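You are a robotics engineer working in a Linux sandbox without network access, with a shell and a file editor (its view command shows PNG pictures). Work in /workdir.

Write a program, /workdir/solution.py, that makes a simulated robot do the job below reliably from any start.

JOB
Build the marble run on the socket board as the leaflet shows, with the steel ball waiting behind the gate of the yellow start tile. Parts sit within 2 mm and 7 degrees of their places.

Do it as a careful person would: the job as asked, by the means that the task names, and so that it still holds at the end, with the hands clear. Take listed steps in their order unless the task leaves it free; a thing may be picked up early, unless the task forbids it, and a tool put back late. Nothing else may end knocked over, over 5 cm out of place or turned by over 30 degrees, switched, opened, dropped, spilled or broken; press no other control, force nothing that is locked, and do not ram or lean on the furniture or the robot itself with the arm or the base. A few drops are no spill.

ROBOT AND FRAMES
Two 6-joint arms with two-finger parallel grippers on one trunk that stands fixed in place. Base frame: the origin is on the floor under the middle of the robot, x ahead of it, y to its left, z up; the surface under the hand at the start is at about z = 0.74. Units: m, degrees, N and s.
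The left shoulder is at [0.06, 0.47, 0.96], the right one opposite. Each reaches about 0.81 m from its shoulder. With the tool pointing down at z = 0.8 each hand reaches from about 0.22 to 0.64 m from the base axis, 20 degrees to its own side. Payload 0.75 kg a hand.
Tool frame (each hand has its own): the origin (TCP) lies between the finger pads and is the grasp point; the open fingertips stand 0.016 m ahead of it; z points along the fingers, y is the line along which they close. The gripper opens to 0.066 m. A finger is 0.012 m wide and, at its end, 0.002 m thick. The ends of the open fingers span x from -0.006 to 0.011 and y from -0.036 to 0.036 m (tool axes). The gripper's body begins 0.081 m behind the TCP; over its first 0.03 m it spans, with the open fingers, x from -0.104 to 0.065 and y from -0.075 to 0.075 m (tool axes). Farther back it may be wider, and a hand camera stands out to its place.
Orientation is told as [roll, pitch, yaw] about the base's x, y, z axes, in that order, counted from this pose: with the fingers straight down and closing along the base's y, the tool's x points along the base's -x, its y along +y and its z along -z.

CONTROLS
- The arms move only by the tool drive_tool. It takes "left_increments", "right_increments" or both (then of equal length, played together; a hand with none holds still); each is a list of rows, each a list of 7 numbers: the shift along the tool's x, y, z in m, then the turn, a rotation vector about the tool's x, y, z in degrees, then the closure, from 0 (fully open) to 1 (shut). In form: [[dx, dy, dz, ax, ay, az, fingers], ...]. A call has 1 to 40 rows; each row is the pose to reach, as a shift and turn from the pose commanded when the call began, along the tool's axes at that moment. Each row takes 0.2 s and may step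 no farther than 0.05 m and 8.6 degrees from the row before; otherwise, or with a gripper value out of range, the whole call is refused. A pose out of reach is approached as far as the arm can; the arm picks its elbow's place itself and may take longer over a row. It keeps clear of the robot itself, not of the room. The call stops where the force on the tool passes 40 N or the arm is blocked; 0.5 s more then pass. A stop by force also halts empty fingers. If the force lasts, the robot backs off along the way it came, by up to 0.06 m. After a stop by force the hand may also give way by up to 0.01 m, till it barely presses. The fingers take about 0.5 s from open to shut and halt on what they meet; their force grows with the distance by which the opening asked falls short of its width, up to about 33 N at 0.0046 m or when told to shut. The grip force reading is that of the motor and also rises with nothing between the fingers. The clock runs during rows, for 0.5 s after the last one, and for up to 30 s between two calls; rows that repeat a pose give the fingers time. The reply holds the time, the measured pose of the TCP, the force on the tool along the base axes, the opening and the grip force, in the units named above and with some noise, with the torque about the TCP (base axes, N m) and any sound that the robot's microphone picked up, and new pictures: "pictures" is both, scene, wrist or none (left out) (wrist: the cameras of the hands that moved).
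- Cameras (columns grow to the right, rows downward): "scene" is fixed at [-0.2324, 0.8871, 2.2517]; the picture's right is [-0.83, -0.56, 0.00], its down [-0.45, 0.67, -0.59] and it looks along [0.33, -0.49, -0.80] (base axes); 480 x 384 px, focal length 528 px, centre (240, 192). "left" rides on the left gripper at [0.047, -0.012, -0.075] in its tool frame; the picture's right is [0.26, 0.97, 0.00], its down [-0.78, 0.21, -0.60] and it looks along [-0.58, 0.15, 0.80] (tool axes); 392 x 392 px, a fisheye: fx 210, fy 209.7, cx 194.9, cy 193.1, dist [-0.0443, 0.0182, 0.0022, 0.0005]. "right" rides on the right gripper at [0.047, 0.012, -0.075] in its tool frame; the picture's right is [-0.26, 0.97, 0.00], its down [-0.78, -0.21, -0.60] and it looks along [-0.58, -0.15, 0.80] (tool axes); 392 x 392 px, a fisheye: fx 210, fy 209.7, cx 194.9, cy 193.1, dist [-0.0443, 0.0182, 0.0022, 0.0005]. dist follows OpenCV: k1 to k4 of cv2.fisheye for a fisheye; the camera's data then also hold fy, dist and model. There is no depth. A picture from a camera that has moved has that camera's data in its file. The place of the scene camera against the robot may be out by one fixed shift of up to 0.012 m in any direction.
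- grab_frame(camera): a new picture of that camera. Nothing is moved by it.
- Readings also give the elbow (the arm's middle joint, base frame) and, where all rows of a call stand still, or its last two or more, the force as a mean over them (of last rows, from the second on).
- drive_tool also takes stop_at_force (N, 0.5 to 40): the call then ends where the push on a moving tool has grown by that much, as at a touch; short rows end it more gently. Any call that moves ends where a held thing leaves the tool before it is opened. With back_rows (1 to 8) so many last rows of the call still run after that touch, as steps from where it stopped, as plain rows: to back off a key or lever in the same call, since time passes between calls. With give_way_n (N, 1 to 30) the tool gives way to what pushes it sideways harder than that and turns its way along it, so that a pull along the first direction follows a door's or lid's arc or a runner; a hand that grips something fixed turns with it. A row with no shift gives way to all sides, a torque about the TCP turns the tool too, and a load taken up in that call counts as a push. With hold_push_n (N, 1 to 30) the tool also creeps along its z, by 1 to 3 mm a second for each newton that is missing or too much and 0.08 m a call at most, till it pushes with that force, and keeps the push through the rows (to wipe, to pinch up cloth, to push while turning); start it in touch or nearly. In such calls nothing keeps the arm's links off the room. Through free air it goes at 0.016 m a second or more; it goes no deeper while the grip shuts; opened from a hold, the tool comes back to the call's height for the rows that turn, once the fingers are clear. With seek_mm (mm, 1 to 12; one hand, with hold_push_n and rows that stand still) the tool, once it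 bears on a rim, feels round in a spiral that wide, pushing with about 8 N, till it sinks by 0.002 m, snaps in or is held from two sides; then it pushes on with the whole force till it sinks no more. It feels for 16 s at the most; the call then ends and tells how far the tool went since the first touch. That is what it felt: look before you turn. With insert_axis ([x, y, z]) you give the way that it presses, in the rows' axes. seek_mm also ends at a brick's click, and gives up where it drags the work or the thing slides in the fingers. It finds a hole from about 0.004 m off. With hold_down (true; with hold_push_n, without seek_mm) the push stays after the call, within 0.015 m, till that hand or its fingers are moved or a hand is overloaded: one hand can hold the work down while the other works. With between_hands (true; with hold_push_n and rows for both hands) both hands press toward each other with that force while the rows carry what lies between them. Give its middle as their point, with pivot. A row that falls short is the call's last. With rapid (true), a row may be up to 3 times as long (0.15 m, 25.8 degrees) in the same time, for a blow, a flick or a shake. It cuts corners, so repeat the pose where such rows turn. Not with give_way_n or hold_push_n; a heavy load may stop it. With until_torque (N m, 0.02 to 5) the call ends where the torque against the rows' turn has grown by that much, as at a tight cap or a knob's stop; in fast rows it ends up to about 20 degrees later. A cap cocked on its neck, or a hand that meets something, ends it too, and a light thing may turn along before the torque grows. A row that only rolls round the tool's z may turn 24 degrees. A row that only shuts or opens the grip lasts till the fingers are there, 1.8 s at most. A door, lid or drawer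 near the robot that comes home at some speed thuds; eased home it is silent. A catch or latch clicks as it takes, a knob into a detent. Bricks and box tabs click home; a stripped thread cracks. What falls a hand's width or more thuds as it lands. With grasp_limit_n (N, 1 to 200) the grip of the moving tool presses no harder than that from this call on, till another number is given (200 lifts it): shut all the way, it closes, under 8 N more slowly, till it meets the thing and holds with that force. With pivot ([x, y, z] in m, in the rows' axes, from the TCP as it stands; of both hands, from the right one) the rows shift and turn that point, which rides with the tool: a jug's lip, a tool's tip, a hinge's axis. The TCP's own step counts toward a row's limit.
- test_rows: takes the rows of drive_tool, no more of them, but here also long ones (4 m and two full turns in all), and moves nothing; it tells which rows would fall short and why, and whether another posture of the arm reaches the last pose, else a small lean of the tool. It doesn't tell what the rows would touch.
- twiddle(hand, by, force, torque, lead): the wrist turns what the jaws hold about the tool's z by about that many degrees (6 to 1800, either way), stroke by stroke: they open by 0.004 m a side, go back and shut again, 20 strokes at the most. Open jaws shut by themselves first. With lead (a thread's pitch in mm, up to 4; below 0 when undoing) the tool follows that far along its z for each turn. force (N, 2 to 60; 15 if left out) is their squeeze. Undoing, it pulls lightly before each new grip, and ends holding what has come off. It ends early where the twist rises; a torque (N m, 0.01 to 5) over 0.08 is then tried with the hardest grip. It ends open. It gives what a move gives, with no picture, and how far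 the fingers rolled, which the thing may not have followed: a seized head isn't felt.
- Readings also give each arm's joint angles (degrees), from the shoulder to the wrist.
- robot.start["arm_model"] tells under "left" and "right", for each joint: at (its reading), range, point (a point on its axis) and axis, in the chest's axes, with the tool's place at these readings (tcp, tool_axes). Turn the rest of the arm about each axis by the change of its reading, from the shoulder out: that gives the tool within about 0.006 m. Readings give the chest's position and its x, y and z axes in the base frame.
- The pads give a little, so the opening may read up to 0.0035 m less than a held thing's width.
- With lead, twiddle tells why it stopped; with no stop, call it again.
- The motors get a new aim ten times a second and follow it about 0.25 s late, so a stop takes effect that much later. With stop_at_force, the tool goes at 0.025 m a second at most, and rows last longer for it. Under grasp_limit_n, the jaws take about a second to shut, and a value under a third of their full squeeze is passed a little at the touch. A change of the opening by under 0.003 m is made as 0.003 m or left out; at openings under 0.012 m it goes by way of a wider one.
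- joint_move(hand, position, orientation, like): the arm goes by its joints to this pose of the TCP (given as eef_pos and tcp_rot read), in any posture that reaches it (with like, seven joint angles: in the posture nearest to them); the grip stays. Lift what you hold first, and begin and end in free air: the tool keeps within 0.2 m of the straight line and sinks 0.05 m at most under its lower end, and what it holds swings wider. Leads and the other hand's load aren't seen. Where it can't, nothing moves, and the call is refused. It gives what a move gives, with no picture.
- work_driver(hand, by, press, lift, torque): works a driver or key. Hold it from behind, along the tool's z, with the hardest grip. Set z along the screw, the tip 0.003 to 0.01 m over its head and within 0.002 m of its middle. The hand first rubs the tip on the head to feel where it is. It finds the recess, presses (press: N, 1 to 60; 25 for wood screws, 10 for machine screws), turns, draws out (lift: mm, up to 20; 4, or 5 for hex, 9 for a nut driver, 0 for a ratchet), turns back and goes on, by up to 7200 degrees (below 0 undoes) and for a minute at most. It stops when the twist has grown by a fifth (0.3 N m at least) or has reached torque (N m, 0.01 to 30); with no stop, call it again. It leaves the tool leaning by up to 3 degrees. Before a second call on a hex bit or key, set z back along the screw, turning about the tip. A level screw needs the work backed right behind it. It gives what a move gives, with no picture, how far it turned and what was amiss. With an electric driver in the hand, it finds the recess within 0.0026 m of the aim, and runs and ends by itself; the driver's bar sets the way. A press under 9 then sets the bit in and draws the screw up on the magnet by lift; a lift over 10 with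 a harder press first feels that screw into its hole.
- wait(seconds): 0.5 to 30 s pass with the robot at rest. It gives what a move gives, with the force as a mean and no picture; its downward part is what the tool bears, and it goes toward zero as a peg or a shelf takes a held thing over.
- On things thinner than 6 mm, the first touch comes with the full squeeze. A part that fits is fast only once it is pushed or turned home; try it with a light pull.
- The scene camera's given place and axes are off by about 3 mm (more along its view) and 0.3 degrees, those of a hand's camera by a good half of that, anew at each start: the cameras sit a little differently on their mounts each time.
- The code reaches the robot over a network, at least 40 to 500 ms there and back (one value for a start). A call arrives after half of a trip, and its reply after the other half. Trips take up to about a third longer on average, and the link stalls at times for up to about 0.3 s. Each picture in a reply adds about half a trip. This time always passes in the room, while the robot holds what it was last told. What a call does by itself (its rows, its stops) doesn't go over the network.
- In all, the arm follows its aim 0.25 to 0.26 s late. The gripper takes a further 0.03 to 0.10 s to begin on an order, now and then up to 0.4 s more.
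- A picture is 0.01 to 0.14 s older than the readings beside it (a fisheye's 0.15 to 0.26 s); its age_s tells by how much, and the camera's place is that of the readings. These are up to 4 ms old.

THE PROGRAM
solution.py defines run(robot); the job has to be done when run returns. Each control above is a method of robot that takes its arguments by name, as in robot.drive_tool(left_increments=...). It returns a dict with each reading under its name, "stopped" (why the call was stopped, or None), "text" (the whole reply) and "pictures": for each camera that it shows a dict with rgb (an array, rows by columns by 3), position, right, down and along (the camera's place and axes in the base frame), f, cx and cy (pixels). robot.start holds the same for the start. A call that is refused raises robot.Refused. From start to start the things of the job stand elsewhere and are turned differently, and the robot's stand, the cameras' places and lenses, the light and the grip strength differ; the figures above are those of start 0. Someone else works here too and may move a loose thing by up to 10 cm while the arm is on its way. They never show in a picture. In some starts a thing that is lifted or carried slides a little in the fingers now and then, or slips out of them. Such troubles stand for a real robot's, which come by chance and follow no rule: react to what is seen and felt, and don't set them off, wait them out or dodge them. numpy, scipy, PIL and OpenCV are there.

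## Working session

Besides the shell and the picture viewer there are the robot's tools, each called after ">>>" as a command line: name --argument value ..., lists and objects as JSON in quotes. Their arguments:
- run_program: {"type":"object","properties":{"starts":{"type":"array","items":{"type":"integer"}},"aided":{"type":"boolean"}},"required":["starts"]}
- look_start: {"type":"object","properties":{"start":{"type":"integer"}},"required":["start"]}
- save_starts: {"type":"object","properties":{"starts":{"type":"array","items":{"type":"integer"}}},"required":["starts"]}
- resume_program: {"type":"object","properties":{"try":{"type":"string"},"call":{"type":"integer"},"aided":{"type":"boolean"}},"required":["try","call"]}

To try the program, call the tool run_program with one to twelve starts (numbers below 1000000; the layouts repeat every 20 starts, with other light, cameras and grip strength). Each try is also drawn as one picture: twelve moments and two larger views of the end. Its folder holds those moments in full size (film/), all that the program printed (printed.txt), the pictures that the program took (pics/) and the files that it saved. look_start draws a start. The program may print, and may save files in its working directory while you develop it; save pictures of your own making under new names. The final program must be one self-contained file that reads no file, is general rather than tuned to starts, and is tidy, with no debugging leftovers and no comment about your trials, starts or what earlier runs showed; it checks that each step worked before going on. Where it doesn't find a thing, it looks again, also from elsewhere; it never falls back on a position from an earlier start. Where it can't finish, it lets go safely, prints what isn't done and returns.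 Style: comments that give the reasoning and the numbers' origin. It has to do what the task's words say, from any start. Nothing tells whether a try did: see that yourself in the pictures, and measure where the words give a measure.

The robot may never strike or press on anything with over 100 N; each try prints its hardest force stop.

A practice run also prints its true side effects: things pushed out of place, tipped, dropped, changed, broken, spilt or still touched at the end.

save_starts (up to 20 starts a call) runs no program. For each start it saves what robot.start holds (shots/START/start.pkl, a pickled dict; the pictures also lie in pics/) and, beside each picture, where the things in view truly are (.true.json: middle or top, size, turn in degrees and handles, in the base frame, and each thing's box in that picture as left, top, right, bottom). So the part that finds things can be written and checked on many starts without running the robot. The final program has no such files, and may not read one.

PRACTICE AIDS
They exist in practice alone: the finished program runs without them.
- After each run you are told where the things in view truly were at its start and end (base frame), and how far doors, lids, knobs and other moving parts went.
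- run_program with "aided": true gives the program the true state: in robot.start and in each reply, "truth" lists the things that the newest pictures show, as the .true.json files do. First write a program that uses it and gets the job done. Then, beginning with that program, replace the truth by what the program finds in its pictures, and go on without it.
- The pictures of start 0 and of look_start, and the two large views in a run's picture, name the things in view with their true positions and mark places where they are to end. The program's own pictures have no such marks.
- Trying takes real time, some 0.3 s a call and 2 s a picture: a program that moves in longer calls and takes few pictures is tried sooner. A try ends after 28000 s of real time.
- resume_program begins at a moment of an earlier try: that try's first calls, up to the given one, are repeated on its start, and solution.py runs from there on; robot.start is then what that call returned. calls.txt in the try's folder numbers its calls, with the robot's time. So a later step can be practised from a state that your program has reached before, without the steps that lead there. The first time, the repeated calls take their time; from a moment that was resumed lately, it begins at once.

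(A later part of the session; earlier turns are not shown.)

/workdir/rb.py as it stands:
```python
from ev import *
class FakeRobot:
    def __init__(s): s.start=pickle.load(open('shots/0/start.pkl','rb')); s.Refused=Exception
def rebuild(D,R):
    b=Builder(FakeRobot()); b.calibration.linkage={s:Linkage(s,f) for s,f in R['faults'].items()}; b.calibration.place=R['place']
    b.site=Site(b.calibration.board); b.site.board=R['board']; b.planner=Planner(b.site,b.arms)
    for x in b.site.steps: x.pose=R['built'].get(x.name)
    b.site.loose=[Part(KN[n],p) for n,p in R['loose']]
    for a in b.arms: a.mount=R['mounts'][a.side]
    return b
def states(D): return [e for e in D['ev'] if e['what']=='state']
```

```bash
cd /workdir && cat src/50_arm.py src/55_site.py
```

```text
# --------------------------------------------------------------------------
# Moving an arm
# --------------------------------------------------------------------------

def resting(side, q):
    """The command at which the joints rest at q; they sag in proportion to their load."""
    return q - np.array([0, 0.18, 0.075, 0.6, 0.6, 0]) * DEG * weight_torques(side, q)


def stiction(side, q):
    """How far beyond that a command must lead for a joint to move (command less reading, going both ways)."""
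    return np.array([0.18, 0.38 + 0.095 * weight_torques(side, q)[1], 0.47, 0.33, 0.28, 0.35]) * DEG


def bearing(side, position):
    offset = np.asarray(position)[:2] - shoulder(side)[:2]
    return np.arctan2(offset[1], offset[0])


class Arm:
    """One arm, moved in true poses and with its joints' friction allowed for."""

    def __init__(self, robot, side, calibration):
        self.robot, self.side, self.calibration = robot, side, calibration
        self.mount = nominal_mount(side)
        self.closure = 0.0
        self.picture = robot.start["pictures"].get(side)
        self.read(robot.start)
        self.command = read_pose(side, robot.start)   # rows count from it

    @property
    def linkage(self):
        return self.calibration.linkage[self.side]

    @property
    def tool(self):
        return self.linkage.tool(self.q)

    def read(self, reply):
        self.q = read_joints(self.side, reply)
        self.gap = reply[self.side + "_finger_gap"]

    def can_reach(self, pose, spare=0.0):
        return joint_room(self.linkage.solve(pose)).min() >= spare

    def strain(self, poses):
        """A cost for each of many poses that grows toward the joints' limits; infinite close to them."""
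        usual = self.linkage.bend(np.array([0, 45, 70, 0, 50, 0]) * DEG)
        room = joint_room(joints_for(self.side, poses) - usual)
        return np.where(room.min(1) > 3 * DEG, 2 * (ramp(room, 15 * DEG, 0) ** 2).sum(1), np.inf)

    def swing(self, q):
        """Go by joint_move, which also sets the command anew; only for free air."""
        self.command = chain(self.side, resting(self.side, q))[0]
        angles = Rotation.from_matrix((self.command @ DOWN)[:3, :3]).as_euler("xyz", degrees=True)
        try:
            self.robot.joint_move(hand=self.side, position=self.command[:3, 3].tolist(), orientation=angles.tolist())
        except self.robot.Refused as refusal:
            raise Trouble(f"the {self.side} arm refused a move: {refusal}") from refusal
        # It returns as the arm arrives, and a picture is up to 0.26 s old.
        self.read(self.robot.wait(seconds=0.5))

    def play(self, commands):
        """Send joint commands, one a row; steps that are too long for a row are split."""
        poses, last = [], self.command
        for q in commands:
            pose = chain(self.side, q)[0]
            step = to_step(inv(last) @ pose)
            parts = 1 + int(max(norm(step[:3]) / 0.049, norm(step[3:]) / (8.5 * DEG)))
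            poses += [between(last, pose, (k + 1) / parts) for k in range(parts)]
            last = pose
        for first in range(0, len(poses), 40):
            batch = poses[first:first + 40]
            steps = [to_step(inv(self.command) @ pose) for pose in batch]
            rows = [np.r_[step[:3], step[3:] / DEG, self.closure].tolist() for step in steps]
            reply = self.robot.drive_tool(**{self.side + "_increments": rows})
            self.read(reply)
            self.command = batch[-1]
            if reply["stopped"] or "out of reach" in reply["text"]:
                self.swing(self.q)
                raise Trouble(f"the {self.side} arm was stopped: {reply['stopped'] or 'out of reach'}")

    def follow(self, path):
        """Go through joint readings, one a row, each joint's command leading it by its friction."""
        commands, lead, last = [], np.zeros(6), self.q
        for q in path:
            lead = np.clip(lead + (q - last) / (0.15 * DEG), -1, 1)
            commands.append(resting(self.side, q) + lead * stiction(self.side, q))
            last = q
        self.play(commands + [commands[-1], resting(self.side, last)])

    def straight(self, start, end, speed):
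        step = to_step(inv(start) @ end)
        rows = 1 + int(max(norm(step[:3]) / (0.2 * speed), norm(step[3:]) / (7 * DEG)))
        return [self.linkage.solve(between(start, end, (k + 1) / rows)) for k in range(rows)]

    def move(self, *poses, speed=0.15):
        """Go in straight lines through true poses."""
        self.follow([q for a, b in zip((self.tool,) + poses, poses) for q in self.straight(a, b, speed)])

    def sweep(self, start, end, speed=0.2):
        """The way between two poses by the joints, at a height that changes evenly."""
        q0, q1 = self.linkage.solve(start), self.linkage.solve(end)
        rows = 1 + int(max(norm((end - start)[:3, 3]) / (0.2 * speed), np.abs(q1 - q0).max() / (7 * DEG)))
        path = []
        for share in np.arange(1, rows + 1) / rows:
            q = q0 + share * (q1 - q0)
            pose = self.linkage.tool(q)
            pose[2, 3] = start[2, 3] + share * (end[2, 3] - start[2, 3])
            lifted = self.linkage.solve(pose)
            path.append(lifted if joint_room(lifted).min() > -3 * DEG else q)
        return path

    def lever(self, point):
        """How a point that rides with the tool shifts and turns with each joint."""
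        _, points, axes = chain(self.side, self.q + self.linkage.bend(self.q))
        return np.r_[np.cross(axes, point - points).T, axes.T]

    @staticmethod
    def best_nudge(effects, miss):
        """The step of all joints but the shoulder that leaves the least miss, though each joint that moves adds scatter."""
        scatter = np.array([0.08, 0.2, 0.12, 0.18, 0.16]) * DEG
        long = 1.5 * DEG   # longer steps are shunned: they gain little where two joints nearly do the same
        options = []
        for used in list(itertools.product((0, 1), repeat=5))[1:]:
            rows = effects * used
            step = np.linalg.solve(rows.T @ rows + np.eye(5) / long ** 2, rows.T @ miss)
            options.append((norm(rows @ step - miss) ** 2 + norm(step / long) ** 2 + norm(rows * scatter) ** 2 / 2, step))
        return np.insert(min(options, key=lambda option: option[0])[1], 1, 0.0)

    def line_up(self, held, goal, within, above, tries=14):
        """Bring what rides on the tool (held) to where lowering the shoulder alone takes it to the goal.

        The joints move in jerks of about 0.2 degrees.  That is 2 mm from the shoulder
        but 0.6 mm from the wrist, so the wrist is nudged till a jerk lands well.  This is
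        done so far above the goal that nothing is touched; within is in the goal's axes.
        """
        heading = turn("z", -np.arctan2(goal[1, 0], goal[0, 0]))[:3, :3]
        weights = np.delete(np.kron(np.eye(2), heading) / within[:, None], 2, 0)
        for number in range(tries):
            now = self.tool @ held
            lever = self.lever(now[:3, 3])
            miss = np.r_[(goal - now)[:3, 3], to_step(goal @ inv(now))[3:]]
            high = -miss[2]
            # Whatever changes the height will be made up for by the shoulder.
            levelled = weights @ (np.eye(6) - np.outer(lever[:, 1] / lever[2, 1], np.eye(6)[2]))
            miss, others = levelled @ miss, levelled @ np.delete(lever, 1, 1)
            if norm(miss) < 1.35 + 0.05 * number:
                return True
            step = self.best_nudge(others, miss)
            # Any joint may go a jerk farther than it is meant to.
            lowest = high + lever[2] @ step - norm(lever[2] * (step != 0)) * 0.25 * DEG
            if min(high, lowest) < above - 2.5 * MM:
                self.lower(min(high, lowest) - above)
                continue
            stick = stiction(self.side, self.q)
            far = np.abs(step) > 0.3 * DEG
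            rest = resting(self.side, self.q + np.where(far, step, 0))
            push = np.where(far, stick, np.maximum(np.abs(step) / 0.22, 1.3 * stick)) * np.sign(step)
            self.play([rest + push] * (2 if far.any() else 1) + [rest])
        return False

    def lower(self, depth, speed=0.02):
        """Lower the hand by the shoulder alone, so that the other joints stay as they were lined up."""
        angle = -depth / self.lever(self.tool[:3, 3])[2, 1]
        rows = 1 + int(abs(depth) / (0.2 * speed))
        self.follow([self.q + np.eye(6)[1] * angle * (k + 1) / rows for k in range(rows)])

    def set_gap(self, gap):
        """Open or shut the fingers while the arm rests."""
        self.closure = float(np.clip(1 - gap / FULL_GAP, 0, 1))
        self.play([resting(self.side, self.q)] * 2)

    def shot(self):
        """The latest picture, with the camera's pose as now calibrated."""
        shot = Shot(self.picture, self.tool @ self.mount)
        mask_hand(shot, self.tool, self.gap)
        return shot

    def look(self):
        self.picture = self.robot.grab_frame(camera=self.side)["pictures"][self.side]
        return self.shot()


# --------------------------------------------------------------------------
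# The run as the leaflet shows it, and what is known to stand where
# --------------------------------------------------------------------------

TRAY_Z = TABLE_Z + 4 * MM

# The corners of the board in the ball's order: risers, tile, and the tile's turn that points its pockets along the run.
TOWERS = ((4, START, 60), (3, BEND, 180), (1, BEND, 120), (0, CATCH, -60))


class Step:
    """One part of the run: its kind, and the earlier steps that it rests on."""

    def __init__(self, name, kind, rests_on=(), nominal=None):
        self.name, self.kind, self.rests_on, self.nominal = name, kind, rests_on, nominal
        self.pose = None   # in the board's axes, once it has been seen in its place
        self.tries = 0     # parts that have been brought to its seat

    def seat(self):
        """Where it belongs, in the board's axes, going by how the parts under it came to lie."""
        under = [step.pose for step in self.rests_on]
        if self.kind is BALL:
            return under[0] @ shift(-8.5 * MM, 0, 15.5 * MM)
        if isinstance(self.kind, Rail):
            # The rods' ends lie on the pockets' floors, 4.6 mm up and 26.7 mm from each tile's middle.
            ends = []
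            for step, other in zip(self.rests_on, under[::-1]):
                pockets = [carry(step.pose @ turn("z", port * DEG), (26.7 * MM, 0, 4.6 * MM)) for port in step.kind.ports]
                ends.append(min(pockets, key=lambda pocket: norm(pocket - other[:3, 3])))
            x, y, z = ends[1] - ends[0]
            return level(*np.mean(ends, 0), np.arctan2(y, x)) @ turn("y", -np.arctan2(z, np.hypot(x, y)))
        if not under:
            return self.nominal
        # Each socket has some play; aiming halfway back to the true line keeps a tower from drifting.
        return between(self.nominal, shift(z=STOREY) @ RISER.turned_like(under[0], self.nominal), 0.5)


def leaflet_steps(board):
    """Risers, tiles, rails, ball; within each the far ones first, so that the hand need not reach over them."""
    def remoteness(step):
        spot = carry(board, np.mean([s.nominal[:3, 3] for s in step.rests_on], 0) if step.nominal is None
                     else step.nominal[:3, 3])
        return -round(min(norm((spot - shoulder(side))[:2]) for side in SIDE), 3)

    risers, tiles = [], []
    for number, (corner, (count, kind, yaw)) in enumerate(zip(CORNERS, TOWERS), 1):
        under = ()
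        for storey in range(count):
            risers.append(Step(f"riser {storey + 1} of tower {number}", RISER, under, level(*corner[:2], storey * STOREY)))
            under = (risers[-1],)
        tiles.append(Step(f"the {kind.name} of tower {number}", kind, under, level(*corner[:2], count * STOREY, yaw * DEG)))
    rails = [Step(f"the rail from tower {k + 1} to {k + 2}", kind, tiles[k:k + 2])
             for k, kind in enumerate((SHORT_RAIL, LONG_RAIL, SHORT_RAIL))]
    ball = Step("the ball behind the gate", BALL, tiles[:1])
    return [step for group in (risers, tiles, rails) for step in sorted(group, key=remoteness)] + [ball]


class Part:
    """A part that is not built in."""

    def __init__(self, kind, pose):
        self.kind, self.pose = kind, pose
        self.held = self.taken_at = None   # in the fingers: its pose in the tool's axes, and where the tool took it


class Site:
    """The board, the run on it so far, and the loose parts."""

    def __init__(self, board):
        self.board = board
        self.steps = leaflet_steps(board)
        self.loose = []
        self.doubtful = []   # parts that were loose before a trouble

    def built(self):
        return [step for step in self.steps if step.pose is not None]

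    def next_step(self):
        return next((step for step in self.steps if step.pose is None), None)

    def carried_by(self, step):
        return [other for other in self.built() if step in other.rests_on]

    def is_covered(self, step):
        """Whether a part rests on a step, in its place or askew."""
        seat = self.board @ step.seat()
        lying = [part for part in self.loose if apart(part.pose, seat) < (part.kind.size + 30) * MM]
        return bool(self.carried_by(step) or isinstance(step.kind, Disc) and lying)

    def solids(self, but=None):
        """Everything but the board, less one part or step."""
        things = [(part.kind, part.pose) for part in self.loose if part is not but]
        things += [(step.kind, self.board @ step.pose) for step in self.built() if step is not but]
        return [solid for kind, pose in things for solid in kind.solids(pose)]

    def is_clear(self, points, beside, above, but=None, floor=TABLE_Z, leaflet=True):
        """For each set of points (sets, points, 3): whether all keep their distance from everything."""
        sockets = carry(self.board, SOCKETS)
        x, y, z = np.moveaxis(points, -1, 0)
        z = z - above
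        # The leaflet is about as wide as 0.5 m, stands 4 cm or more behind the board and leans back by 17 degrees.
        wall = sockets[:, 0].max() + BOARD_MARGIN + 0.04 + 0.3 * (z - TABLE_Z) if leaflet else np.inf
        clear = (z > floor) & ((x < wall) | (np.abs(y - self.board[1, 3]) > 0.26))
        for middle, radius, _, high in [Solid(p[:2], BOARD_MARGIN, TABLE_Z, p[2]) for p in sockets] + self.solids(but):
            clear &= (z > high) | ((x - middle[0]) ** 2 + (y - middle[1]) ** 2 > (radius + beside) ** 2)
        return clear.all(1)

    def hand_is_clear(self, tools, gap, but=None, floor=TABLE_Z):
        """The fingertips may just touch what they stand over; the farther from them, the more room is kept."""
        points = hand_points(gap)
        room = ramp(PINCH[2, 3] - points[:, 2], 0, 60 * MM)
        return self.is_clear(carry(tools, points), (3 + 7 * room) * MM, (-0.7 + 9 * room) * MM, but, floor)

    def track_board(self, shot, near=(0, 0, 0)):
        """Fit the board and its towers' tops to a picture, truest at a point of the board's axes.

        This follows the board as it gets nudged, and takes out what the calibration has left.
        """
        tops = [step for step in self.built() if isinstance(step.kind, Disc)
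                and not any(isinstance(other.kind, Disc) for other in self.carried_by(step))]
        anchor = shift(*near)
        edges = joined([SOCKET_EDGES] + [step.kind.edges(eye_of(shot, self.board @ step.pose)).at(step.pose) for step in tops])
        edges = edges.at(inv(anchor))
        guess = self.board @ anchor
        fit = fit_edges(shot.behind(self.solids()), level(*guess[:3, 3], yaw_of(guess)),
                        edges[norm(edges.points, axis=1) < 0.17], slack(3, 0.7, 0.15, 0.7), (6, 4, 3, 2, 1.5))
        if fit.shown >= 20:
            if not fit.holds(0.55):
                raise Trouble("the board is not where it was")
            self.board = fit.pose @ inv(anchor)
        return fit

    def track_tile(self, shot, step, *slacks):
        """Note how a built tile has shifted and turned in its tower's play; False if the picture doesn't tell."""
        fit = locate(shot.behind(self.solids(but=step)), step.kind, self.board @ step.pose, *slacks)
        if not fit.holds(0.82, 33):
            return False
        moved = inv(self.board @ step.pose) @ fit.pose
        step.pose = step.pose @ level(*moved[:2, 3], 0, yaw_of(moved))
        return True

    def track_seat(self, shot, step):
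        """A step's seat as a picture shows it."""
        self.track_board(shot, step.seat()[:3, 3])
        for under in step.rests_on:
            if isinstance(under.kind, Tile):
                self.track_tile(shot, under, slack(0.15, 0.1, 0.1, 0.5), slack(1, 0.1, 0.1, 2.5))
        return self.board @ step.seat()

    def is_over_board(self, pose):
        return norm(carry(self.board, SOCKETS)[:, :2] - pose[:2, 3], axis=1).min() < BOARD_MARGIN

    def scan(self, shot, kinds):
        """Add the loose parts of these kinds that a picture from high up shows."""
        for kind in kinds:
            if self.missing(kind) > 0:
                for guess in itertools.islice(spot(shot.behind(self.solids()), kind, TABLE_Z + kind.laid_out), 15):
                    pose = self.identify(shot, kind, guess) if self.missing(kind) > 0 else None
                    if pose is not None:
                        self.loose.append(Part(kind, pose))

    def identify(self, shot, kind, guess):
        """The pose of a part that isn't known yet, near a guess; None if there is no such part."""
        on_board = shot.along_sight(guess, BOARD_Z - PEG / 2 + kind.stands)
        if self.is_over_board(on_board):
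            guess = on_board
        if any(norm(guess[:2, 3] - solid.middle) < solid.radius + 9 * MM for solid in self.solids()):
            return None
        yaw = 60 if isinstance(kind, Disc) else 2
        whole = len(kind.edges(eye_of(shot, guess)).points)
        for loose in slack(3, 3, 1.5, yaw), slack(4, 6, 10, yaw):
            fit = locate(shot.behind(self.solids()), kind, guess, loose)
            # On the tray, half of the long rail is much like a short one, and a rail's plate like the ball.
            distinct = stands_out(shot, kind, fit.pose) > kind.distinct - (0.2 if guess is on_board else 0)
            if distinct and fit.holds(kind.sure, (kind.sure - 0.1) * whole):
                # Taken to lie too high, it costs a second look; too low, the hand would run into it.
                return shot.along_sight(fit.pose, max(fit.pose[2, 3], guess[2, 3] - 2 * MM))
        return None

    def missing(self, kind):
        """How many more parts of a kind the run needs than are known."""
        needed = sum(step.kind is kind and step.pose is None for step in self.steps)
        return needed - sum(part.kind is kind for part in self.loose)
```

```bash
cd /workdir && cat src/30_pictures.py src/35_hand.py src/60_plan.py
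```

```text
# --------------------------------------------------------------------------
# Pictures, and fitting a thing's edges to them
# --------------------------------------------------------------------------

def plan_grid(reach, cell):
    ticks = np.arange(-round(reach / cell), round(reach / cell) + 1) * cell
    return np.meshgrid(ticks, ticks)


class Shot:
    """A hand camera's picture, the camera's true pose (eye) and the pixels that the hand leaves free."""

    def __init__(self, picture, eye=np.eye(4)):
        self.rgb = np.asarray(picture["rgb"], np.float32)
        self.focal = np.array([picture["f"], picture["fy"]])
        self.centre = np.array([picture["cx"], picture["cy"]])
        self.dist = np.r_[np.asarray(picture["dist"])[::-1], 1.0]
        self.eye = eye
        self.free = np.zeros(self.rgb.shape[:2], np.uint8)
        # The fisheye's circle ends at about 225 px.
        cv2.circle(self.free, tuple(int(c) for c in self.centre), 216, 1, -1)
        self.free[:4] = self.free[-4:] = self.free[:, :4] = self.free[:, -4:] = 0
        self.blocks = []

    def behind(self, solids):
        """The same shot, with more upright cylinders in the way."""
        shot = copy.copy(self)
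        shot.blocks = self.blocks + list(solids)
        return shot

    def blurred(self, pixels):
        shot = copy.copy(self)
        shot.rgb = cv2.GaussianBlur(self.rgb, (0, 0), pixels)
        return shot

    def pixels(self, points):
        seen = (points - self.eye[:3, 3]) @ self.eye[:3, :3]
        radius = np.maximum(np.hypot(seen[..., 0], seen[..., 1]), 1e-12)
        angle = np.minimum(np.arctan2(radius, seen[..., 2]), 1.5)
        scale = angle * np.polyval(self.dist, angle ** 2) / radius
        return seen[..., :2] * scale[..., None] * self.focal + self.centre

    def along_sight(self, pose, height):
        """A pose, slid along the line of sight to another height."""
        sight = (pose - self.eye)[:3, 3]
        return shift(*sight * (height - pose[2, 3]) / sight[2]) @ pose

    def sample(self, pixels, image=None, how=cv2.INTER_LINEAR):
        image = self.rgb if image is None else image
        flat = np.asarray(pixels, np.float32).reshape(-1, pixels.shape[-2], 2)
        return cv2.remap(image, flat, None, how).reshape(pixels.shape[:-1] + image.shape[2:])

    def shows(self, points):
        """Which points are hidden neither by the hand nor by an upright cylinder in blocks."""
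        shown = self.sample(self.pixels(points), self.free, cv2.INTER_NEAREST) > 0
        x, y, z = np.moveaxis(points, -1, 0)
        eye_x, eye_y, eye_z = self.eye[:3, 3]
        slope_x, slope_y = (eye_x - x) / np.maximum(eye_z - z, 1e-6), (eye_y - y) / np.maximum(eye_z - z, 1e-6)
        steep = 1 / np.maximum(slope_x ** 2 + slope_y ** 2, 1e-9)
        for (middle_x, middle_y), radius, low, high in self.blocks:
            # Up the line of sight to where it passes nearest to the cylinder's axis.
            rise = ((middle_x - x) * slope_x + (middle_y - y) * slope_y) * steep
            rise = np.minimum(np.maximum(rise, np.maximum(low - z, 0)), high - z)
            shown &= (rise < 0) | (np.hypot(x + slope_x * rise - middle_x, y + slope_y * rise - middle_y) > radius)
        return shown

    def plan(self, pose, reach, cell):
        """The square of the plane z = 0 of a pose, seen straight on (rows along its y): colours, shown, points."""
        x, y = plan_grid(reach, cell)
        points = carry(pose, np.dstack([x, y, 0 * x]))
        return self.sample(self.pixels(points)), self.shows(points), points


class Edges:
    """Points on a thing's edges in its own axes.

    Each has the edge's direction, a direction across it, and the weights of red,
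    green and blue in what grows across it (all 0: any change of colour will do).
    """

    def __init__(self, points, along, across, grows):
        self.points = np.asarray(points, float)
        self.along, self.across, self.grows = (
            np.broadcast_to(np.asarray(a, float), self.points.shape) for a in (along, across, grows))

    def fields(self):
        return self.points, self.along, self.across, self.grows

    def __add__(self, other):
        return Edges(*map(np.concatenate, zip(self.fields(), other.fields())))

    def __getitem__(self, chosen):
        return Edges(*(field[chosen] for field in self.fields()))

    def at(self, pose):
        rotation = pose[:3, :3].T
        return Edges(carry(pose, self.points), self.along @ rotation, self.across @ rotation, self.grows)


ANY = np.zeros(3)
BRIGHT = np.ones(3) / 3
RED, GREEN, BLUE = np.eye(3)


def joined(pieces):
    pieces = list(pieces)
    return sum(pieces[1:], pieces[0])


def line(start, end, across, grows, count):
    start, end = np.array(start, float), np.array(end, float)
    share = (np.arange(count)[:, None] + 0.5) / count
    return Edges(start + (end - start) * share, unit(end - start), across, grows)


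def arc(radius, z, grows, count, first=0.0, last=360.0, middle=(0.0, 0.0)):
    """Part of a level circle, between two angles in degrees; across is outward."""
    angle = (first + (np.arange(count) + 0.5) * (last - first) / count) * DEG
    out = np.c_[np.cos(angle), np.sin(angle), 0 * angle]
    return Edges(out * radius + [*middle, z], np.c_[-out[:, 1], out[:, 0], 0 * angle], out, grows)


def hexagon(apothem, z, grows, count):
    """The straight part of a hexagon's sides, two of which face along x."""
    side = line((apothem, -0.45 * apothem, z), (apothem, 0.45 * apothem, z), (1, 0, 0), grows, count)
    return joined(side.at(turn("z", k * 60 * DEG)) for k in range(6))


def edge_strength(change, grows):
    """How well changes of colour across edges (..., edges, 3) agree with what is to grow there."""
    return np.where(grows.any(-1), (change * grows).sum(-1), norm(change, axis=-1) / np.sqrt(3))


def match_scores(shot, poses, edges, blur=1.0, full=12.0):
    """For each of many poses, the share of the shown edges that have a step of `full` grey levels."""
    poses = np.asarray(poses)
    image = cv2.GaussianBlur(shot.rgb, (0, 0), 0.7 * blur)
    step = 1.2 * blur * norm(poses[0, :3, 3] - shot.eye[:3, 3]) / shot.focal[0] * edges.across
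    near, far = carry(poses, edges.points - step), carry(poses, edges.points + step)
    change = shot.sample(shot.pixels(far), image) - shot.sample(shot.pixels(near), image)
    shown = shot.shows(near) & shot.shows(far)
    strength = np.tanh(edge_strength(change, edges.grows) / full)
    return (strength * shown).sum(1) / np.maximum(shown.sum(1), 0.3 * shown.shape[1])


def search(shot, guess, edges, spread):
    """The pose near a guess at which edges match best: random tries, drawn ever closer around the best so far."""
    draws = np.random.default_rng(0)
    steps = np.zeros((1, 6))
    # To save time, what other things hide is worked out for the guess alone.
    edges = edges[shot.shows(carry(guess, edges.points))]
    if len(edges.points) < 6:
        return guess
    shot = copy.copy(shot)
    shot.blocks = []
    for scale, blur, count in ((1.0, 2.0, 2000), (0.35, 1.6, 800), (0.15, 1.2, 500), (0.07, 1.0, 500)):
        steps = np.r_[steps, draws.choice(steps, count) + scale * draws.normal(size=(count, 6))]
        scores = match_scores(shot, guess @ from_step(steps * spread), edges, blur, 25) - 0.008 * (steps ** 2).sum(1)
        steps = steps[np.argsort(-scores)[:25]]
    return guess @ from_step(steps[0] * spread)


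def nearest_steps(shot, edges, span):
    """Look up to span px to both sides of each edge: the best step's pixel, the normal, the
    step's height, and +1 or -1 as the picture gets brighter or darker along the normal."""
    pixel = shot.pixels(edges.points)
    along = unit(shot.pixels(edges.points + 0.1 * MM * edges.along) - pixel)
    normal = along[:, ::-1] * [-1, 1]
    normal *= np.sign((normal * (shot.pixels(edges.points + 0.1 * MM * edges.across) - pixel)).sum(1))[:, None]
    ticks = np.arange(-span - 1.5, span + 1.51, 0.5)
    comb = pixel[:, None] + normal[:, None] * ticks[:, None]
    colour = sum(shot.sample(comb + k * along[:, None], how=cv2.INTER_CUBIC) for k in (-1, 0, 1)) / 3
    change = colour[:, 2:] - colour[:, :-2]
    slope = edge_strength((change[:, :-2] + 2 * change[:, 1:-1] + change[:, 2:]) / 4, edges.grows[:, None])
    before, here, after, ticks = slope[:, :-2], slope[:, 1:-1], slope[:, 2:], ticks[3:-3]
    peaks = np.where((here >= before) & (here > after), here, 0)
    best = np.arange(len(pixel)), np.argmax(peaks * np.exp(-0.5 * (ticks / span) ** 2), 1)
    curve = np.minimum(before[best] - 2 * here[best] + after[best], -1e-6)
    offset = ticks[best[1]] + np.clip(0.25 * (before[best] - after[best]) / curve, -0.5, 0.5)
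    return pixel + normal * offset[:, None], normal, peaks[best], np.sign(change[:, 2:-2][best].sum(-1))


class Fit(namedtuple("Fit", "pose information matched shown")):
    """A fitted pose, how firmly the picture holds its six numbers, and how many of the shown edge points match."""

    def holds(self, share, least=10):
        return self.matched >= max(least, share * self.shown)


def fit_edges(shot, pose, edges, slack, spans=(3, 2, 1.5), expected=None, faint=3.0):
    """Shift and turn a thing till its edges lie on the picture's.

    slack is how far each of the six numbers of a step from the expected pose may be
    out.  A seventh unknown takes up that bright areas grow by some tenths of a pixel.
    """
    expected = pose if expected is None else expected
    prior = 1 / np.r_[slack, 0.2] ** 2
    glow = 0.0
    for span in spans:
        own = edges[shot.shows(carry(pose, edges.points))]
        if len(own.points) < 6:
            return Fit(pose, np.zeros((6, 6)), 0, 0)
        found, normal, height, rises = nearest_steps(shot, own.at(pose), span)
        trust = np.clip(height / faint - 1, 0, 1)
        for round_ in range(4):
            points = carry(pose, own.points)
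            pixel = shot.pixels(points)
            pull = np.stack([((shot.pixels(points + 1e-6 * axis) - pixel) * normal).sum(1) * 1e6
                             for axis in pose[:3, :3].T], 1)
            rows = np.c_[pull, np.cross(own.points, pull), -rises]
            miss = ((found - pixel) * normal).sum(1) - glow * rows[:, 6]
            # Neighbouring points err together, so each counts as good to 0.4 px only.
            weight = trust / (1 + (miss / max(0.6, span / (1 + round_))) ** 2) ** 2 / 0.4 ** 2
            information = rows.T @ (rows * weight[:, None])
            step = np.linalg.solve(information + np.diag(prior), rows.T @ (weight * miss)
                                   - prior * np.r_[to_step(inv(expected) @ pose), glow])
            pose, glow = pose @ from_step(step[:6]), glow + step[6]
    information = information[:6, :6] - np.outer(information[:6, 6], information[6, :6]) / (information[6, 6] + prior[6])
    return Fit(pose, information, int(((np.abs(miss) < 0.8) & (height > faint)).sum()), len(miss))


def slack(across, up, lean, yaw):
    """A fit's slack from mm across, mm up, degrees of lean and degrees of yaw."""
    return np.array([across * MM, across * MM, up * MM, lean * DEG, lean * DEG, yaw * DEG])


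# --------------------------------------------------------------------------
# The hand as its own camera sees it
# --------------------------------------------------------------------------

FULL_GAP = 0.066
PINCH = shift(3.6 * MM, 0, 16.3 * MM)   # midway between the fingertips' edges, where the toed-in fingers grip


def tool_pose(position, heading, tilt=0.0, roll=0.0):
    """The tool with its camera behind it as seen along heading, and its fingers tilted that way."""
    return level(*position, heading) @ turn("x", roll) @ turn("y", -tilt) @ DOWN


def drawn_back(tool, height):
    """The tool raised within the plane of its fingers, so that they slide past what lies between them."""
    way = np.array([0, 0, 1]) - tool[2, 1] * tool[:3, 1]
    return shift(*way * height / way[2]) @ tool


def nominal_mount(side):
    """The camera in the tool's axes, as the robot's description gives it."""
    s = SIDE[side]
    axes = np.array([[0.26 * s, 0.97, 0.0], [-0.78, 0.21 * s, -0.6], [-0.58, 0.15 * s, 0.8]]).T
    return frame(Rotation.from_matrix(axes).as_matrix(), (0.047, -0.012 * s, -0.075))


def finger_corners(gap, s):
    """One finger's outline, measured in hand pictures: the near and the far corner of its
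    tip, a point up its far edge and one up its back (s is the sign of its y)."""
    corners = np.array([(8.8, 0.1, 16.8), (-1.6, 0.1, 16.8), (-23.1, 5.8, -45), (16.7, 19.6, -25)]) * MM
    return (corners + (0, gap / 2, 0)) * (1, s, 1)


def hand_points(gap):
    """Points on the outside of the fingers and of the gripper's body."""
    points = []
    for s in (-1, 1):
        near, far, up, back = finger_corners(gap, s)
        outer = np.array([0, s, 0]) * MM
        for tip, root in ((near + 2 * outer, back), (far + 2 * outer, up + 20 * outer), (near, back - 16 * outer), (far, up)):
            points += [tip + share * (root - tip) for share in (0, 0.12, 0.3, 0.6, 1)]
    body = itertools.product(np.linspace(-104, 65, 7), np.linspace(-75, 75, 7))
    return np.array(points + [np.array([x, y, -81]) * MM for x, y in body if x in (-104, 65) or abs(y) == 75])


def finger_edges(gap):
    pieces = []
    for s in (-1, 1):
        near, far, up, back = finger_corners(gap, s)
        pieces += [line(near + 0.15 * (far - near), far + 0.15 * (near - far), (0, -s, 0), BRIGHT, 6),
                   line(far + 0.03 * (up - far), up, (0, -s, 0), BRIGHT, 14),
                   line(near + 0.05 * (back - near), back, (1, 0, 0.3), BRIGHT, 14)]
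    return joined(pieces)


def find_mount(side, pictures, gap):
    """The camera's true place on the hand, from the fingers' outline.

    The brightest of several pictures at each pixel shows the black fingers on a light ground.
    """
    shot = Shot({**pictures[0], "rgb": np.max([p["rgb"] for p in pictures], 0)}, nominal_mount(side))
    edges = finger_edges(gap)
    # The cameras are off by about 1 mm across their view and 2 mm along it.
    steps = itertools.product(np.arange(-4, 4.1, 0.5), np.arange(-4, 4.1, 0.5), np.arange(-7, 7.1, 1))
    tries = [shift(*shot.eye[:3, :3] @ step * MM) for step in np.array(list(steps))]
    first = tries[np.argmax(match_scores(shot, tries, edges, full=60))]
    fit = fit_edges(shot, first, edges, slack(3, 3, 0.2, 0.2), expected=np.eye(4), faint=8)
    if not fit.holds(0.7):
        raise Trouble(f"the {side} camera does not show its fingers clearly")
    return inv(fit.pose) @ shot.eye


def mask_hand(shot, tool, gap):
    """Strike the fingers, their knuckles and the palm out of a shot's free pixels."""
    hidden = np.zeros_like(shot.free)
    for s in (-1, 1):
        near, far, up, back = finger_corners(gap, s)
        knuckle = [back + np.array([x, s * y, z]) * MM for x, y, z in ((6, 4, -6), (10, 25, -15), (-20, 60, -45))]
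        corners = np.array([near, back, *knuckle, far + 1.4 * (up - far), far, near])
        outline = np.concatenate([np.linspace(a, b, 8) for a, b in zip(corners, corners[1:])])
        cv2.fillPoly(hidden, [np.int32(np.round(shot.pixels(carry(tool, outline))))], 1)
    hidden[340:] = 1
    shot.free[cv2.dilate(hidden, np.ones((5, 5), np.uint8)) > 0] = 0


# --------------------------------------------------------------------------
# Choosing a part, an arm and a grip
# --------------------------------------------------------------------------

HOVER = 22 * MM      # the hand looks from this far over where it grips
RELAY_COST = 5.0     # as bad as holding a part with the tool tilted by 40 degrees, twice

# One carry: goal is where the part is to lie, and final tells its seat from a place in between.
Leg = namedtuple("Leg", "cost part arm grip goal final")


class Planner:
    """Neither arm reaches everything, so a part may have to be put down for the other arm, or for another grip."""

    def __init__(self, site, arms):
        self.site, self.arms = site, arms

    def costs(self, arm, kind, pose, but=None):
        """The cost of each of a kind's grips on a part at this pose."""
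        tools = pose @ kind.grips
        cost = np.maximum(arm.strain(tools), arm.strain(shift(z=HOVER) @ tools)) + kind.awkwardness / 2
        able = np.isfinite(cost)
        if able.any():
            # A rail on the table is so low that the fingertips have to feel for the table.
            floor = min(pose[2, 3] - kind.stands, TRAY_Z) - 1.5 * MM
            # What seems sunk into the board is seen too low.
            sunk = max(0, self.site.board[2, 3] + kind.stands - kind.sinks - pose[2, 3]) * self.site.is_over_board(pose)
            cost[able] += np.where(self.site.hand_is_clear(shift(z=sunk) @ tools[able], kind.opening, but, floor), 0, np.inf)
        return cost

    def view(self, kind, pose, tried=()):
        """An arm and a pose of its tool from which a part is seen well: over one of its grips, and unlike those tried."""
        raised = shift(z=HOVER) @ pose
        options = []
        for arm in self.arms:
            tools, costs = raised @ kind.grips, self.costs(arm, kind, raised)
            for view in tried:
                costs = costs + 20 * ramp(angle_between(view, tools), 30 * DEG, 0)
            options.append((costs.min(), arm, tools[np.argmin(costs)]))
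        cost, arm, tool = min(options, key=lambda option: option[0])
        if not np.isfinite(cost):
            raise Trouble(f"no arm can look at the {kind.name}")
        return arm, tool

    def grip_in_place(self, step):
        """The arm and the grip that suit a built part best."""
        pose = self.site.board @ step.pose
        costs = np.array([self.costs(arm, step.kind, pose, step) for arm in self.arms])
        arm, grip = np.unravel_index(np.argmin(costs), costs.shape)
        if not np.isfinite(costs.min()):
            raise Trouble(f"no arm can get at {step.name}")
        return self.arms[arm], step.kind.grips[grip]

    def relay_places(self, kind, but):
        """Free places on the table in front of the board; for the ball, which would roll away there, free sockets."""
        site = self.site
        if kind is BALL:
            spots = carry(site.board, SOCKETS - (0, 0, PEG))
        else:
            toward_robot = -np.sign(site.board[0, 1])
            spots = carry(site.board, [(x, toward_robot * (ROW + BOARD_MARGIN + 0.055), -BOARD_HEIGHT)
                                       for x in (-0.08, 0, 0.08)])
        size = kind.size * MM + 15 * MM
        for x, y, z in spots:
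            if all(norm((x, y) - solid.middle) > solid.radius + size for solid in site.solids(but)):
                for yaw in np.arange(0, 360, 30) * DEG:
                    place = level(x, y, z + kind.stands, yaw)
                    if kind is BALL or site.is_clear(carry(place, kind.hull)[None], 5 * MM, -1 * MM, but)[0]:
                        yield place

    def best_leg(self, parts, seat):
        """The cheapest first carry that brings one of the parts toward a seat."""
        kind = parts[0].kind
        but = parts[0] if len(parts) == 1 else None
        goals, extras = zip(*[(seat @ way, extra) for way, extra in kind.seatings()])
        at_goal = {arm: np.array([self.costs(arm, kind, shift(z=kind.drop) @ goal, but) + extra
                                  for goal, extra in zip(goals, extras)]) for arm in self.arms}
        # A small cost for turning the hand keeps the choice from wavering between two looks.
        at_part = {(part, arm): self.costs(arm, kind, part.pose, part) + 0.3 * angle_between(arm.tool, part.pose @ kind.grips)
                   for part in parts for arm in self.arms}

        def legs(places, at_place, final, onward=0.0):
            for (part, arm), first in at_part.items():
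                total = first + at_place[arm] + onward
                place, grip = np.unravel_index(np.argmin(total), total.shape)
                yield Leg(total[place, grip], part, arm, kind.grips[grip], places[place], final)

        options = list(legs(goals, at_goal, True))
        places = list(self.relay_places(kind, but)) if min(leg.cost for leg in options) > RELAY_COST else []
        if places:
            lying = {arm: np.array([self.costs(arm, kind, place, but) for place in places]) for arm in self.arms}
            onward = np.min([(lying[arm] + at_goal[arm].min(0)).min(1) for arm in self.arms], 0)
            if kind is BALL:
                # It is let go a little over the socket, and how it is turned there doesn't matter.
                lying = {arm: np.array([self.costs(arm, kind, shift(z=PEG) @ place, but) for place in places])
                         for arm in self.arms}
            options += legs(places, lying, False, RELAY_COST + onward[:, None])
        best = min(options, key=lambda leg: leg.cost)
        if not np.isfinite(best.cost):
            raise Trouble(f"no arm can take the {kind.name} to its place")
        return best
```

```bash
cd /workdir && export OMP_NUM_THREADS=1 OPENBLAS_NUM_THREADS=1; cat t29.py; cat t28.py; cat ed.py; ls runs | tail -20; timeout 300 python3 t29.py rail 019 020 021 017 2>&1 | tail -40
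```

```text
# where the fingers were as they shut, against the plan
from rb import *
for r in sys.argv[2:]:
    D=load(r); leg=None
    for e in D['ev']:
        if e['what']=='approach': leg=e
        if e['what']=='set_gap' and e['asked']==0 and e['phase']=='pick' and sys.argv[1] in e['step']:
            want=leg['pose']@leg['grip']@PINCH
            print(r[:11],e['step'][-8:],gdesc(leg),'pinch off (tool axes)',f1(st(inv(want)@e['tool']@PINCH)),'z %.1f part z %.1f gap %.1f'%((e['tool']@PINCH-want)[2,3]*1e3,leg['pose'][2,3]*1e3,e['gap']*1e3))
# held rails refitted with a free roll: where the rods cross the fingers
from rb import *
for r in sys.argv[1:]:
    D=load(r)
    for e in D['ev']:
        if e['what']=='approach': print('\n',r[:11],'grip tilt %.0f roll %.0f'%(np.degrees(np.arcsin(-e['grip'][2,0])),np.degrees(np.arcsin(e['grip'][2,1])))) if 'rail' in e['step'] else 0
        if e['what']=='locate' and 'rail' in e['kind'] and e['phase'] in('pick','insert','put_down'):
            S=D['shots'][e['shot']]; s=mk(S); kind=KN[e['kind']]; ax=e['kw']['axes']
            f=max((locate(s,kind,ax@turn('x',a*DEG)@inv(ax)@e['guess'],np.array([2*MM,0.5*MM,2*MM,6*DEG,2*DEG,0.7*DEG]),axes=ax) for a in(-20,0,20)),key=lambda f:2*f.matched-f.shown)
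            pin=S['tool']@PINCH; H=inv(pin)@f.pose; d=H[:3,0]*np.sign(H[0,0]); rods=[]
            for y in(-5,5):
                p=carry(H,(0,y*MM,0)); rods.append(p-d*p[0]/d[0])
            rods.sort(key=lambda p:p[1])
            print('   #%d gap %.1f was %d/%d now %d/%d rods(y,z)'%(e['shot'],S['gap']*1e3,*e['fit'][2:],f.matched,f.shown),f1(np.array(rods)[:,1:]*1e3),'tilt %.1f yaw %.1f'%(np.degrees(np.arctan2(d[2],d[0])),np.degrees(np.arcsin(d[1]))),'along %.1f'%(H[:3,3]@d*1e3),flush=True)
def sub(path, a, b):
    path='/workdir/'+path; s=open(path).read(); assert s.count(a)==1,(path,a,s.count(a)); open(path,'w').write(s.replace(a,b))
def span(path, a, b, new):
    path='/workdir/'+path; s=open(path).read(); i=s.index(a); j=s.index(b,i) if b else len(s); open(path,'w').write(s[:i]+new+s[j:])
G,L,V,H,B,P,A,S,PL,J=['src/%s.py'%n for n in '10_geometry 20_linkage 30_pictures 35_hand 40_board 45_parts 50_arm 55_site 60_plan 70_job'.split()]
009_start45
010_start20
010_start25
010_start26
011_start25
012_start25
013_start25
014_start25
015_start23
015_start46
015_start47
016_start46
017_start61
017_start63
017_start67
017_start74
018_start74
019_start74
020_start74
021_start67
Traceback (most recent call last):
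  File "/workdir/t29.py", line 4, in <module>
    D=load(r); leg=None
  File "/workdir/dv.py", line 31, in load
    D=pickle.load(open(glob.glob(f'/workdir/runs/{run}/log.pkl')[0],'rb')); return D
                       ~~~~~~~~~~~~~~~~~~~~~~~~~~~~~~~~~~~~~~~~~^^^
IndexError: list index out of range
```

```bash
cd /workdir && export OMP_NUM_THREADS=1 OPENBLAS_NUM_THREADS=1; timeout 300 python3 t29.py rail 019_start74 020_start74 021_start67 017_start63 017_start67 017_start74 016_start46 015_start23 015_start47 2>&1 | tail -40; timeout 300 python3 t29.py ball 017_start63  016_start46 015_start23 015_start47 014_start25 2>&1 | tail; cat ev.py
```

```text
019_start74 r 2 to 3 R16 pinch off (tool axes) [1.7 -0.7 -0.8 0.1 0.1 0.2] z 1.2 part z 756.2 gap 12.2
020_start74 r 2 to 3 R16 pinch off (tool axes) [0.9 -0.2 -0.2 0.1 0.0 0.3] z 0.4 part z 756.2 gap 12.2
020_start74 r 2 to 3 R44 pinch off (tool axes) [0.7 -1.3 -0.8 0.2 -0.2 -0.1] z 0.8 part z 782.7 gap 2.2
021_start67 r 2 to 3 R25 pinch off (tool axes) [0.1 -1.7 -1.2 0.1 -0.0 -0.0] z 1.0 part z 752.7 gap 11.1
021_start67 r 2 to 3 R25 pinch off (tool axes) [1.2 -0.3 0.3 0.0 0.1 -0.1] z 0.2 part z 752.6 gap 11.9
021_start67 r 2 to 3 L25 pinch off (tool axes) [0.7 2.9 -0.8 -0.3 0.8 0.2] z 0.2 part z 782.7 gap 11.9
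021_start67 r 2 to 3 L23 pinch off (tool axes) [0.1 0.4 0.5 -0.2 -0.1 0.4] z -0.5 part z 781.9 gap 11.9
017_start63 r 3 to 4 R25 pinch off (tool axes) [-0.5 0.7 0.7 -0.2 -0.1 -0.3] z -0.4 part z 753.2 gap 12.2
017_start63 r 2 to 3 R20 pinch off (tool axes) [-0.0 0.6 -0.3 -0.2 0.0 0.2] z 0.3 part z 753.2 gap 12.2
017_start63 r 2 to 3 L25 pinch off (tool axes) [-1.4 0.2 -1.5 0.1 -0.1 0.2] z 2.0 part z 743.7 gap 12.2
017_start63 r 1 to 2 R20 pinch off (tool axes) [0.2 0.2 -0.5 0.1 0.0 -0.2] z 0.5 part z 754.2 gap 12.2
017_start63 r 1 to 2 L10 pinch off (tool axes) [0.3 0.2 -0.9 -0.0 0.0 0.1] z 0.9 part z 744.6 gap 12.2
017_start67 r 2 to 3 R30 pinch off (tool axes) [0.1 1.3 -1.5 -0.1 -0.2 -0.2] z 1.1 part z 752.8 gap 11.9
017_start67 r 2 to 3 R28 pinch off (tool axes) [0.1 0.1 -0.4 -0.0 0.1 -0.0] z 0.3 part z 752.7 gap 12.2
017_start74 r 2 to 3 R36 pinch off (tool axes) [-1.4 0.5 -0.6 -0.1 -0.1 0.1] z 0.9 part z 755.5 gap 11.5
015_start47 r 2 to 3 R30 pinch off (tool axes) [-0.5 -0.8 -0.4 0.0 -0.1 -0.5] z 0.7 part z 752.4 gap 12.2
015_start47 r 3 to 4 R0 pinch off (tool axes) [0.6 0.2 -0.1 -0.1 0.1 0.1] z 0.1 part z 753.4 gap 12.2
015_start47 r 1 to 2 R0 pinch off (tool axes) [1.8 -0.5 -0.2 -0.4 0.2 -0.0] z 0.2 part z 753.0 gap 12.2
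015_start47 r 1 to 2 L10 pinch off (tool axes) [0.5 -0.1 -1.8 0.1 -0.1 0.0] z 1.7 part z 742.8 gap 12.2
017_start63 the gate R30 pinch off (tool axes) [0.2 -0.1 -0.5 0.1 0.1 0.1] z 0.3 part z 758.2 gap 10.9
016_start46 the gate R30 pinch off (tool axes) [-0.9 -0.5 -0.2 0.0 -0.3 0.1] z 0.6 part z 761.5 gap 11.1
015_start47 the gate R15 pinch off (tool axes) [0.6 -1.5 -0.8 0.3 0.3 -0.1] z 0.6 part z 755.9 gap 11.0
014_start25 the gate R45 pinch off (tool axes) [-0.9 0.3 0.4 -0.1 -0.3 -0.1] z 0.4 part z 760.0 gap 10.9
from dv import *
KN={k.name:k for k in (RISER,BEND,CATCH,START,SHORT_RAIL,LONG_RAIL,BALL)}
def f1(a): return '['+' '.join('%.1f'%x for x in np.ravel(a))+']'
def gdesc(e):
    g=e['pose']@e['grip']; z=g[:3,2]; return '%s%.0f'%(e['side'][0].upper(),np.degrees(np.arccos(-z[2])))
def lines(D,pat='',scan=False):
    cur=None;out=[]
    for e in D['ev']:
        if pat and not any(p in e['step'] for p in pat.split('|')): continue
        if e['step']!=cur: cur=e['step']; out.append('\n== '+cur+' t=%.0f:'%e['clock'])
        w=e['what']
        if w=='locate':
            if e['phase']=='scan' and not scan: continue
            out.append('#%d %s %d/%d %s;'%(e['shot'],e['phase'][:4],e['fit'][2],e['fit'][3],f1(st(inv(e['guess'])@e['fit'][0]))))
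        elif w=='approach': out.append('\n  LEG %s %s c%.1f n=%d;'%(gdesc(e),'final' if e['final'] else 'relay',e['cost'],e['n']))
        elif w=='pick': out.append('gap %.1f held%s\n  '%(e['gap']*1e3,f1(st(e['grip']@e['held']))))
        elif w=='track_board': out.append('B %d/%d;'%e['fit'][2:])
        elif w=='line_up': out.append('LU%d%s;'%(e['n']-e['n0'],'' if e['ok'] else '!'))
        elif w=='check': out.append('CHECK %s %s'%(e['ok'],f1(e['miss'])))
        elif w=='trouble': out.append('TROUBLE(n=%d) %s;'%(e['n'],e['text']))
    return ' '.join(out)
def brief(D):
    S={}
    for e in D['ev']:
        s=S.setdefault(e['step'],[]); w=e['what']
        if w=='approach': s.append(gdesc(e))
        elif w=='locate' and e['phase']=='insert' or w=='track_seat' and 'ball' in e['step'] and e['phase']=='track_seat' and 0: s.append('.')
        elif w=='track_tile' and e['phase']=='straighten': s.append('%+.1f%s'%(e['twist'],'' if e['ok'] else '?'))
        elif w=='check': s.append('' if e['ok'] else 'X'+f1(e['miss']))
        elif w=='trouble': s.append('T')
    return ' '.join(k.replace('riser ','r').replace(' of tower ','/').replace('the ','').replace('rail from tower ','rail').replace(' to ','').replace(' tile','').replace('white ','').replace('orange ','').replace('yellow ','').replace(' behind gate','')+':'+''.join(v) for k,v in S.items() if k)
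def show(D,k,S=2,crop=None,gamma=1,over=True):
    s=mk(D['shots'][k]); items=[]; c=None
    for e in D['ev']:
        if e['shot']==k and e['what']=='locate' and e['phase']!='scan':
            kind=KN[e['kind']]; P=e['fit'][0]; E=kind.edges(eye_of(s,P)); pts=carry(P,E.points); c=s.pixels(P[:3,3][None])[0]
            items.append((pts[s.behind(e['blocks']).shows(pts)],(0,255,0)))
    im=draw(s,items if over else [],S,gamma=gamma)
    if crop:
        c=np.array([196,150]) if c is None else c; x,y=(np.clip(c,crop,392-crop)*S).astype(int); im=im[y-crop*S:y+crop*S,x-crop*S:x+crop*S]
    return np.ascontiguousarray(im)
if __name__=='__main__':
    if len(sys.argv)==2:
        for r in sorted(glob.glob(f'runs/{sys.argv[1]}*')): print(r[5:],brief(load(r[5:])))
    else: print(lines(load(sys.argv[1]),sys.argv[2]))
```

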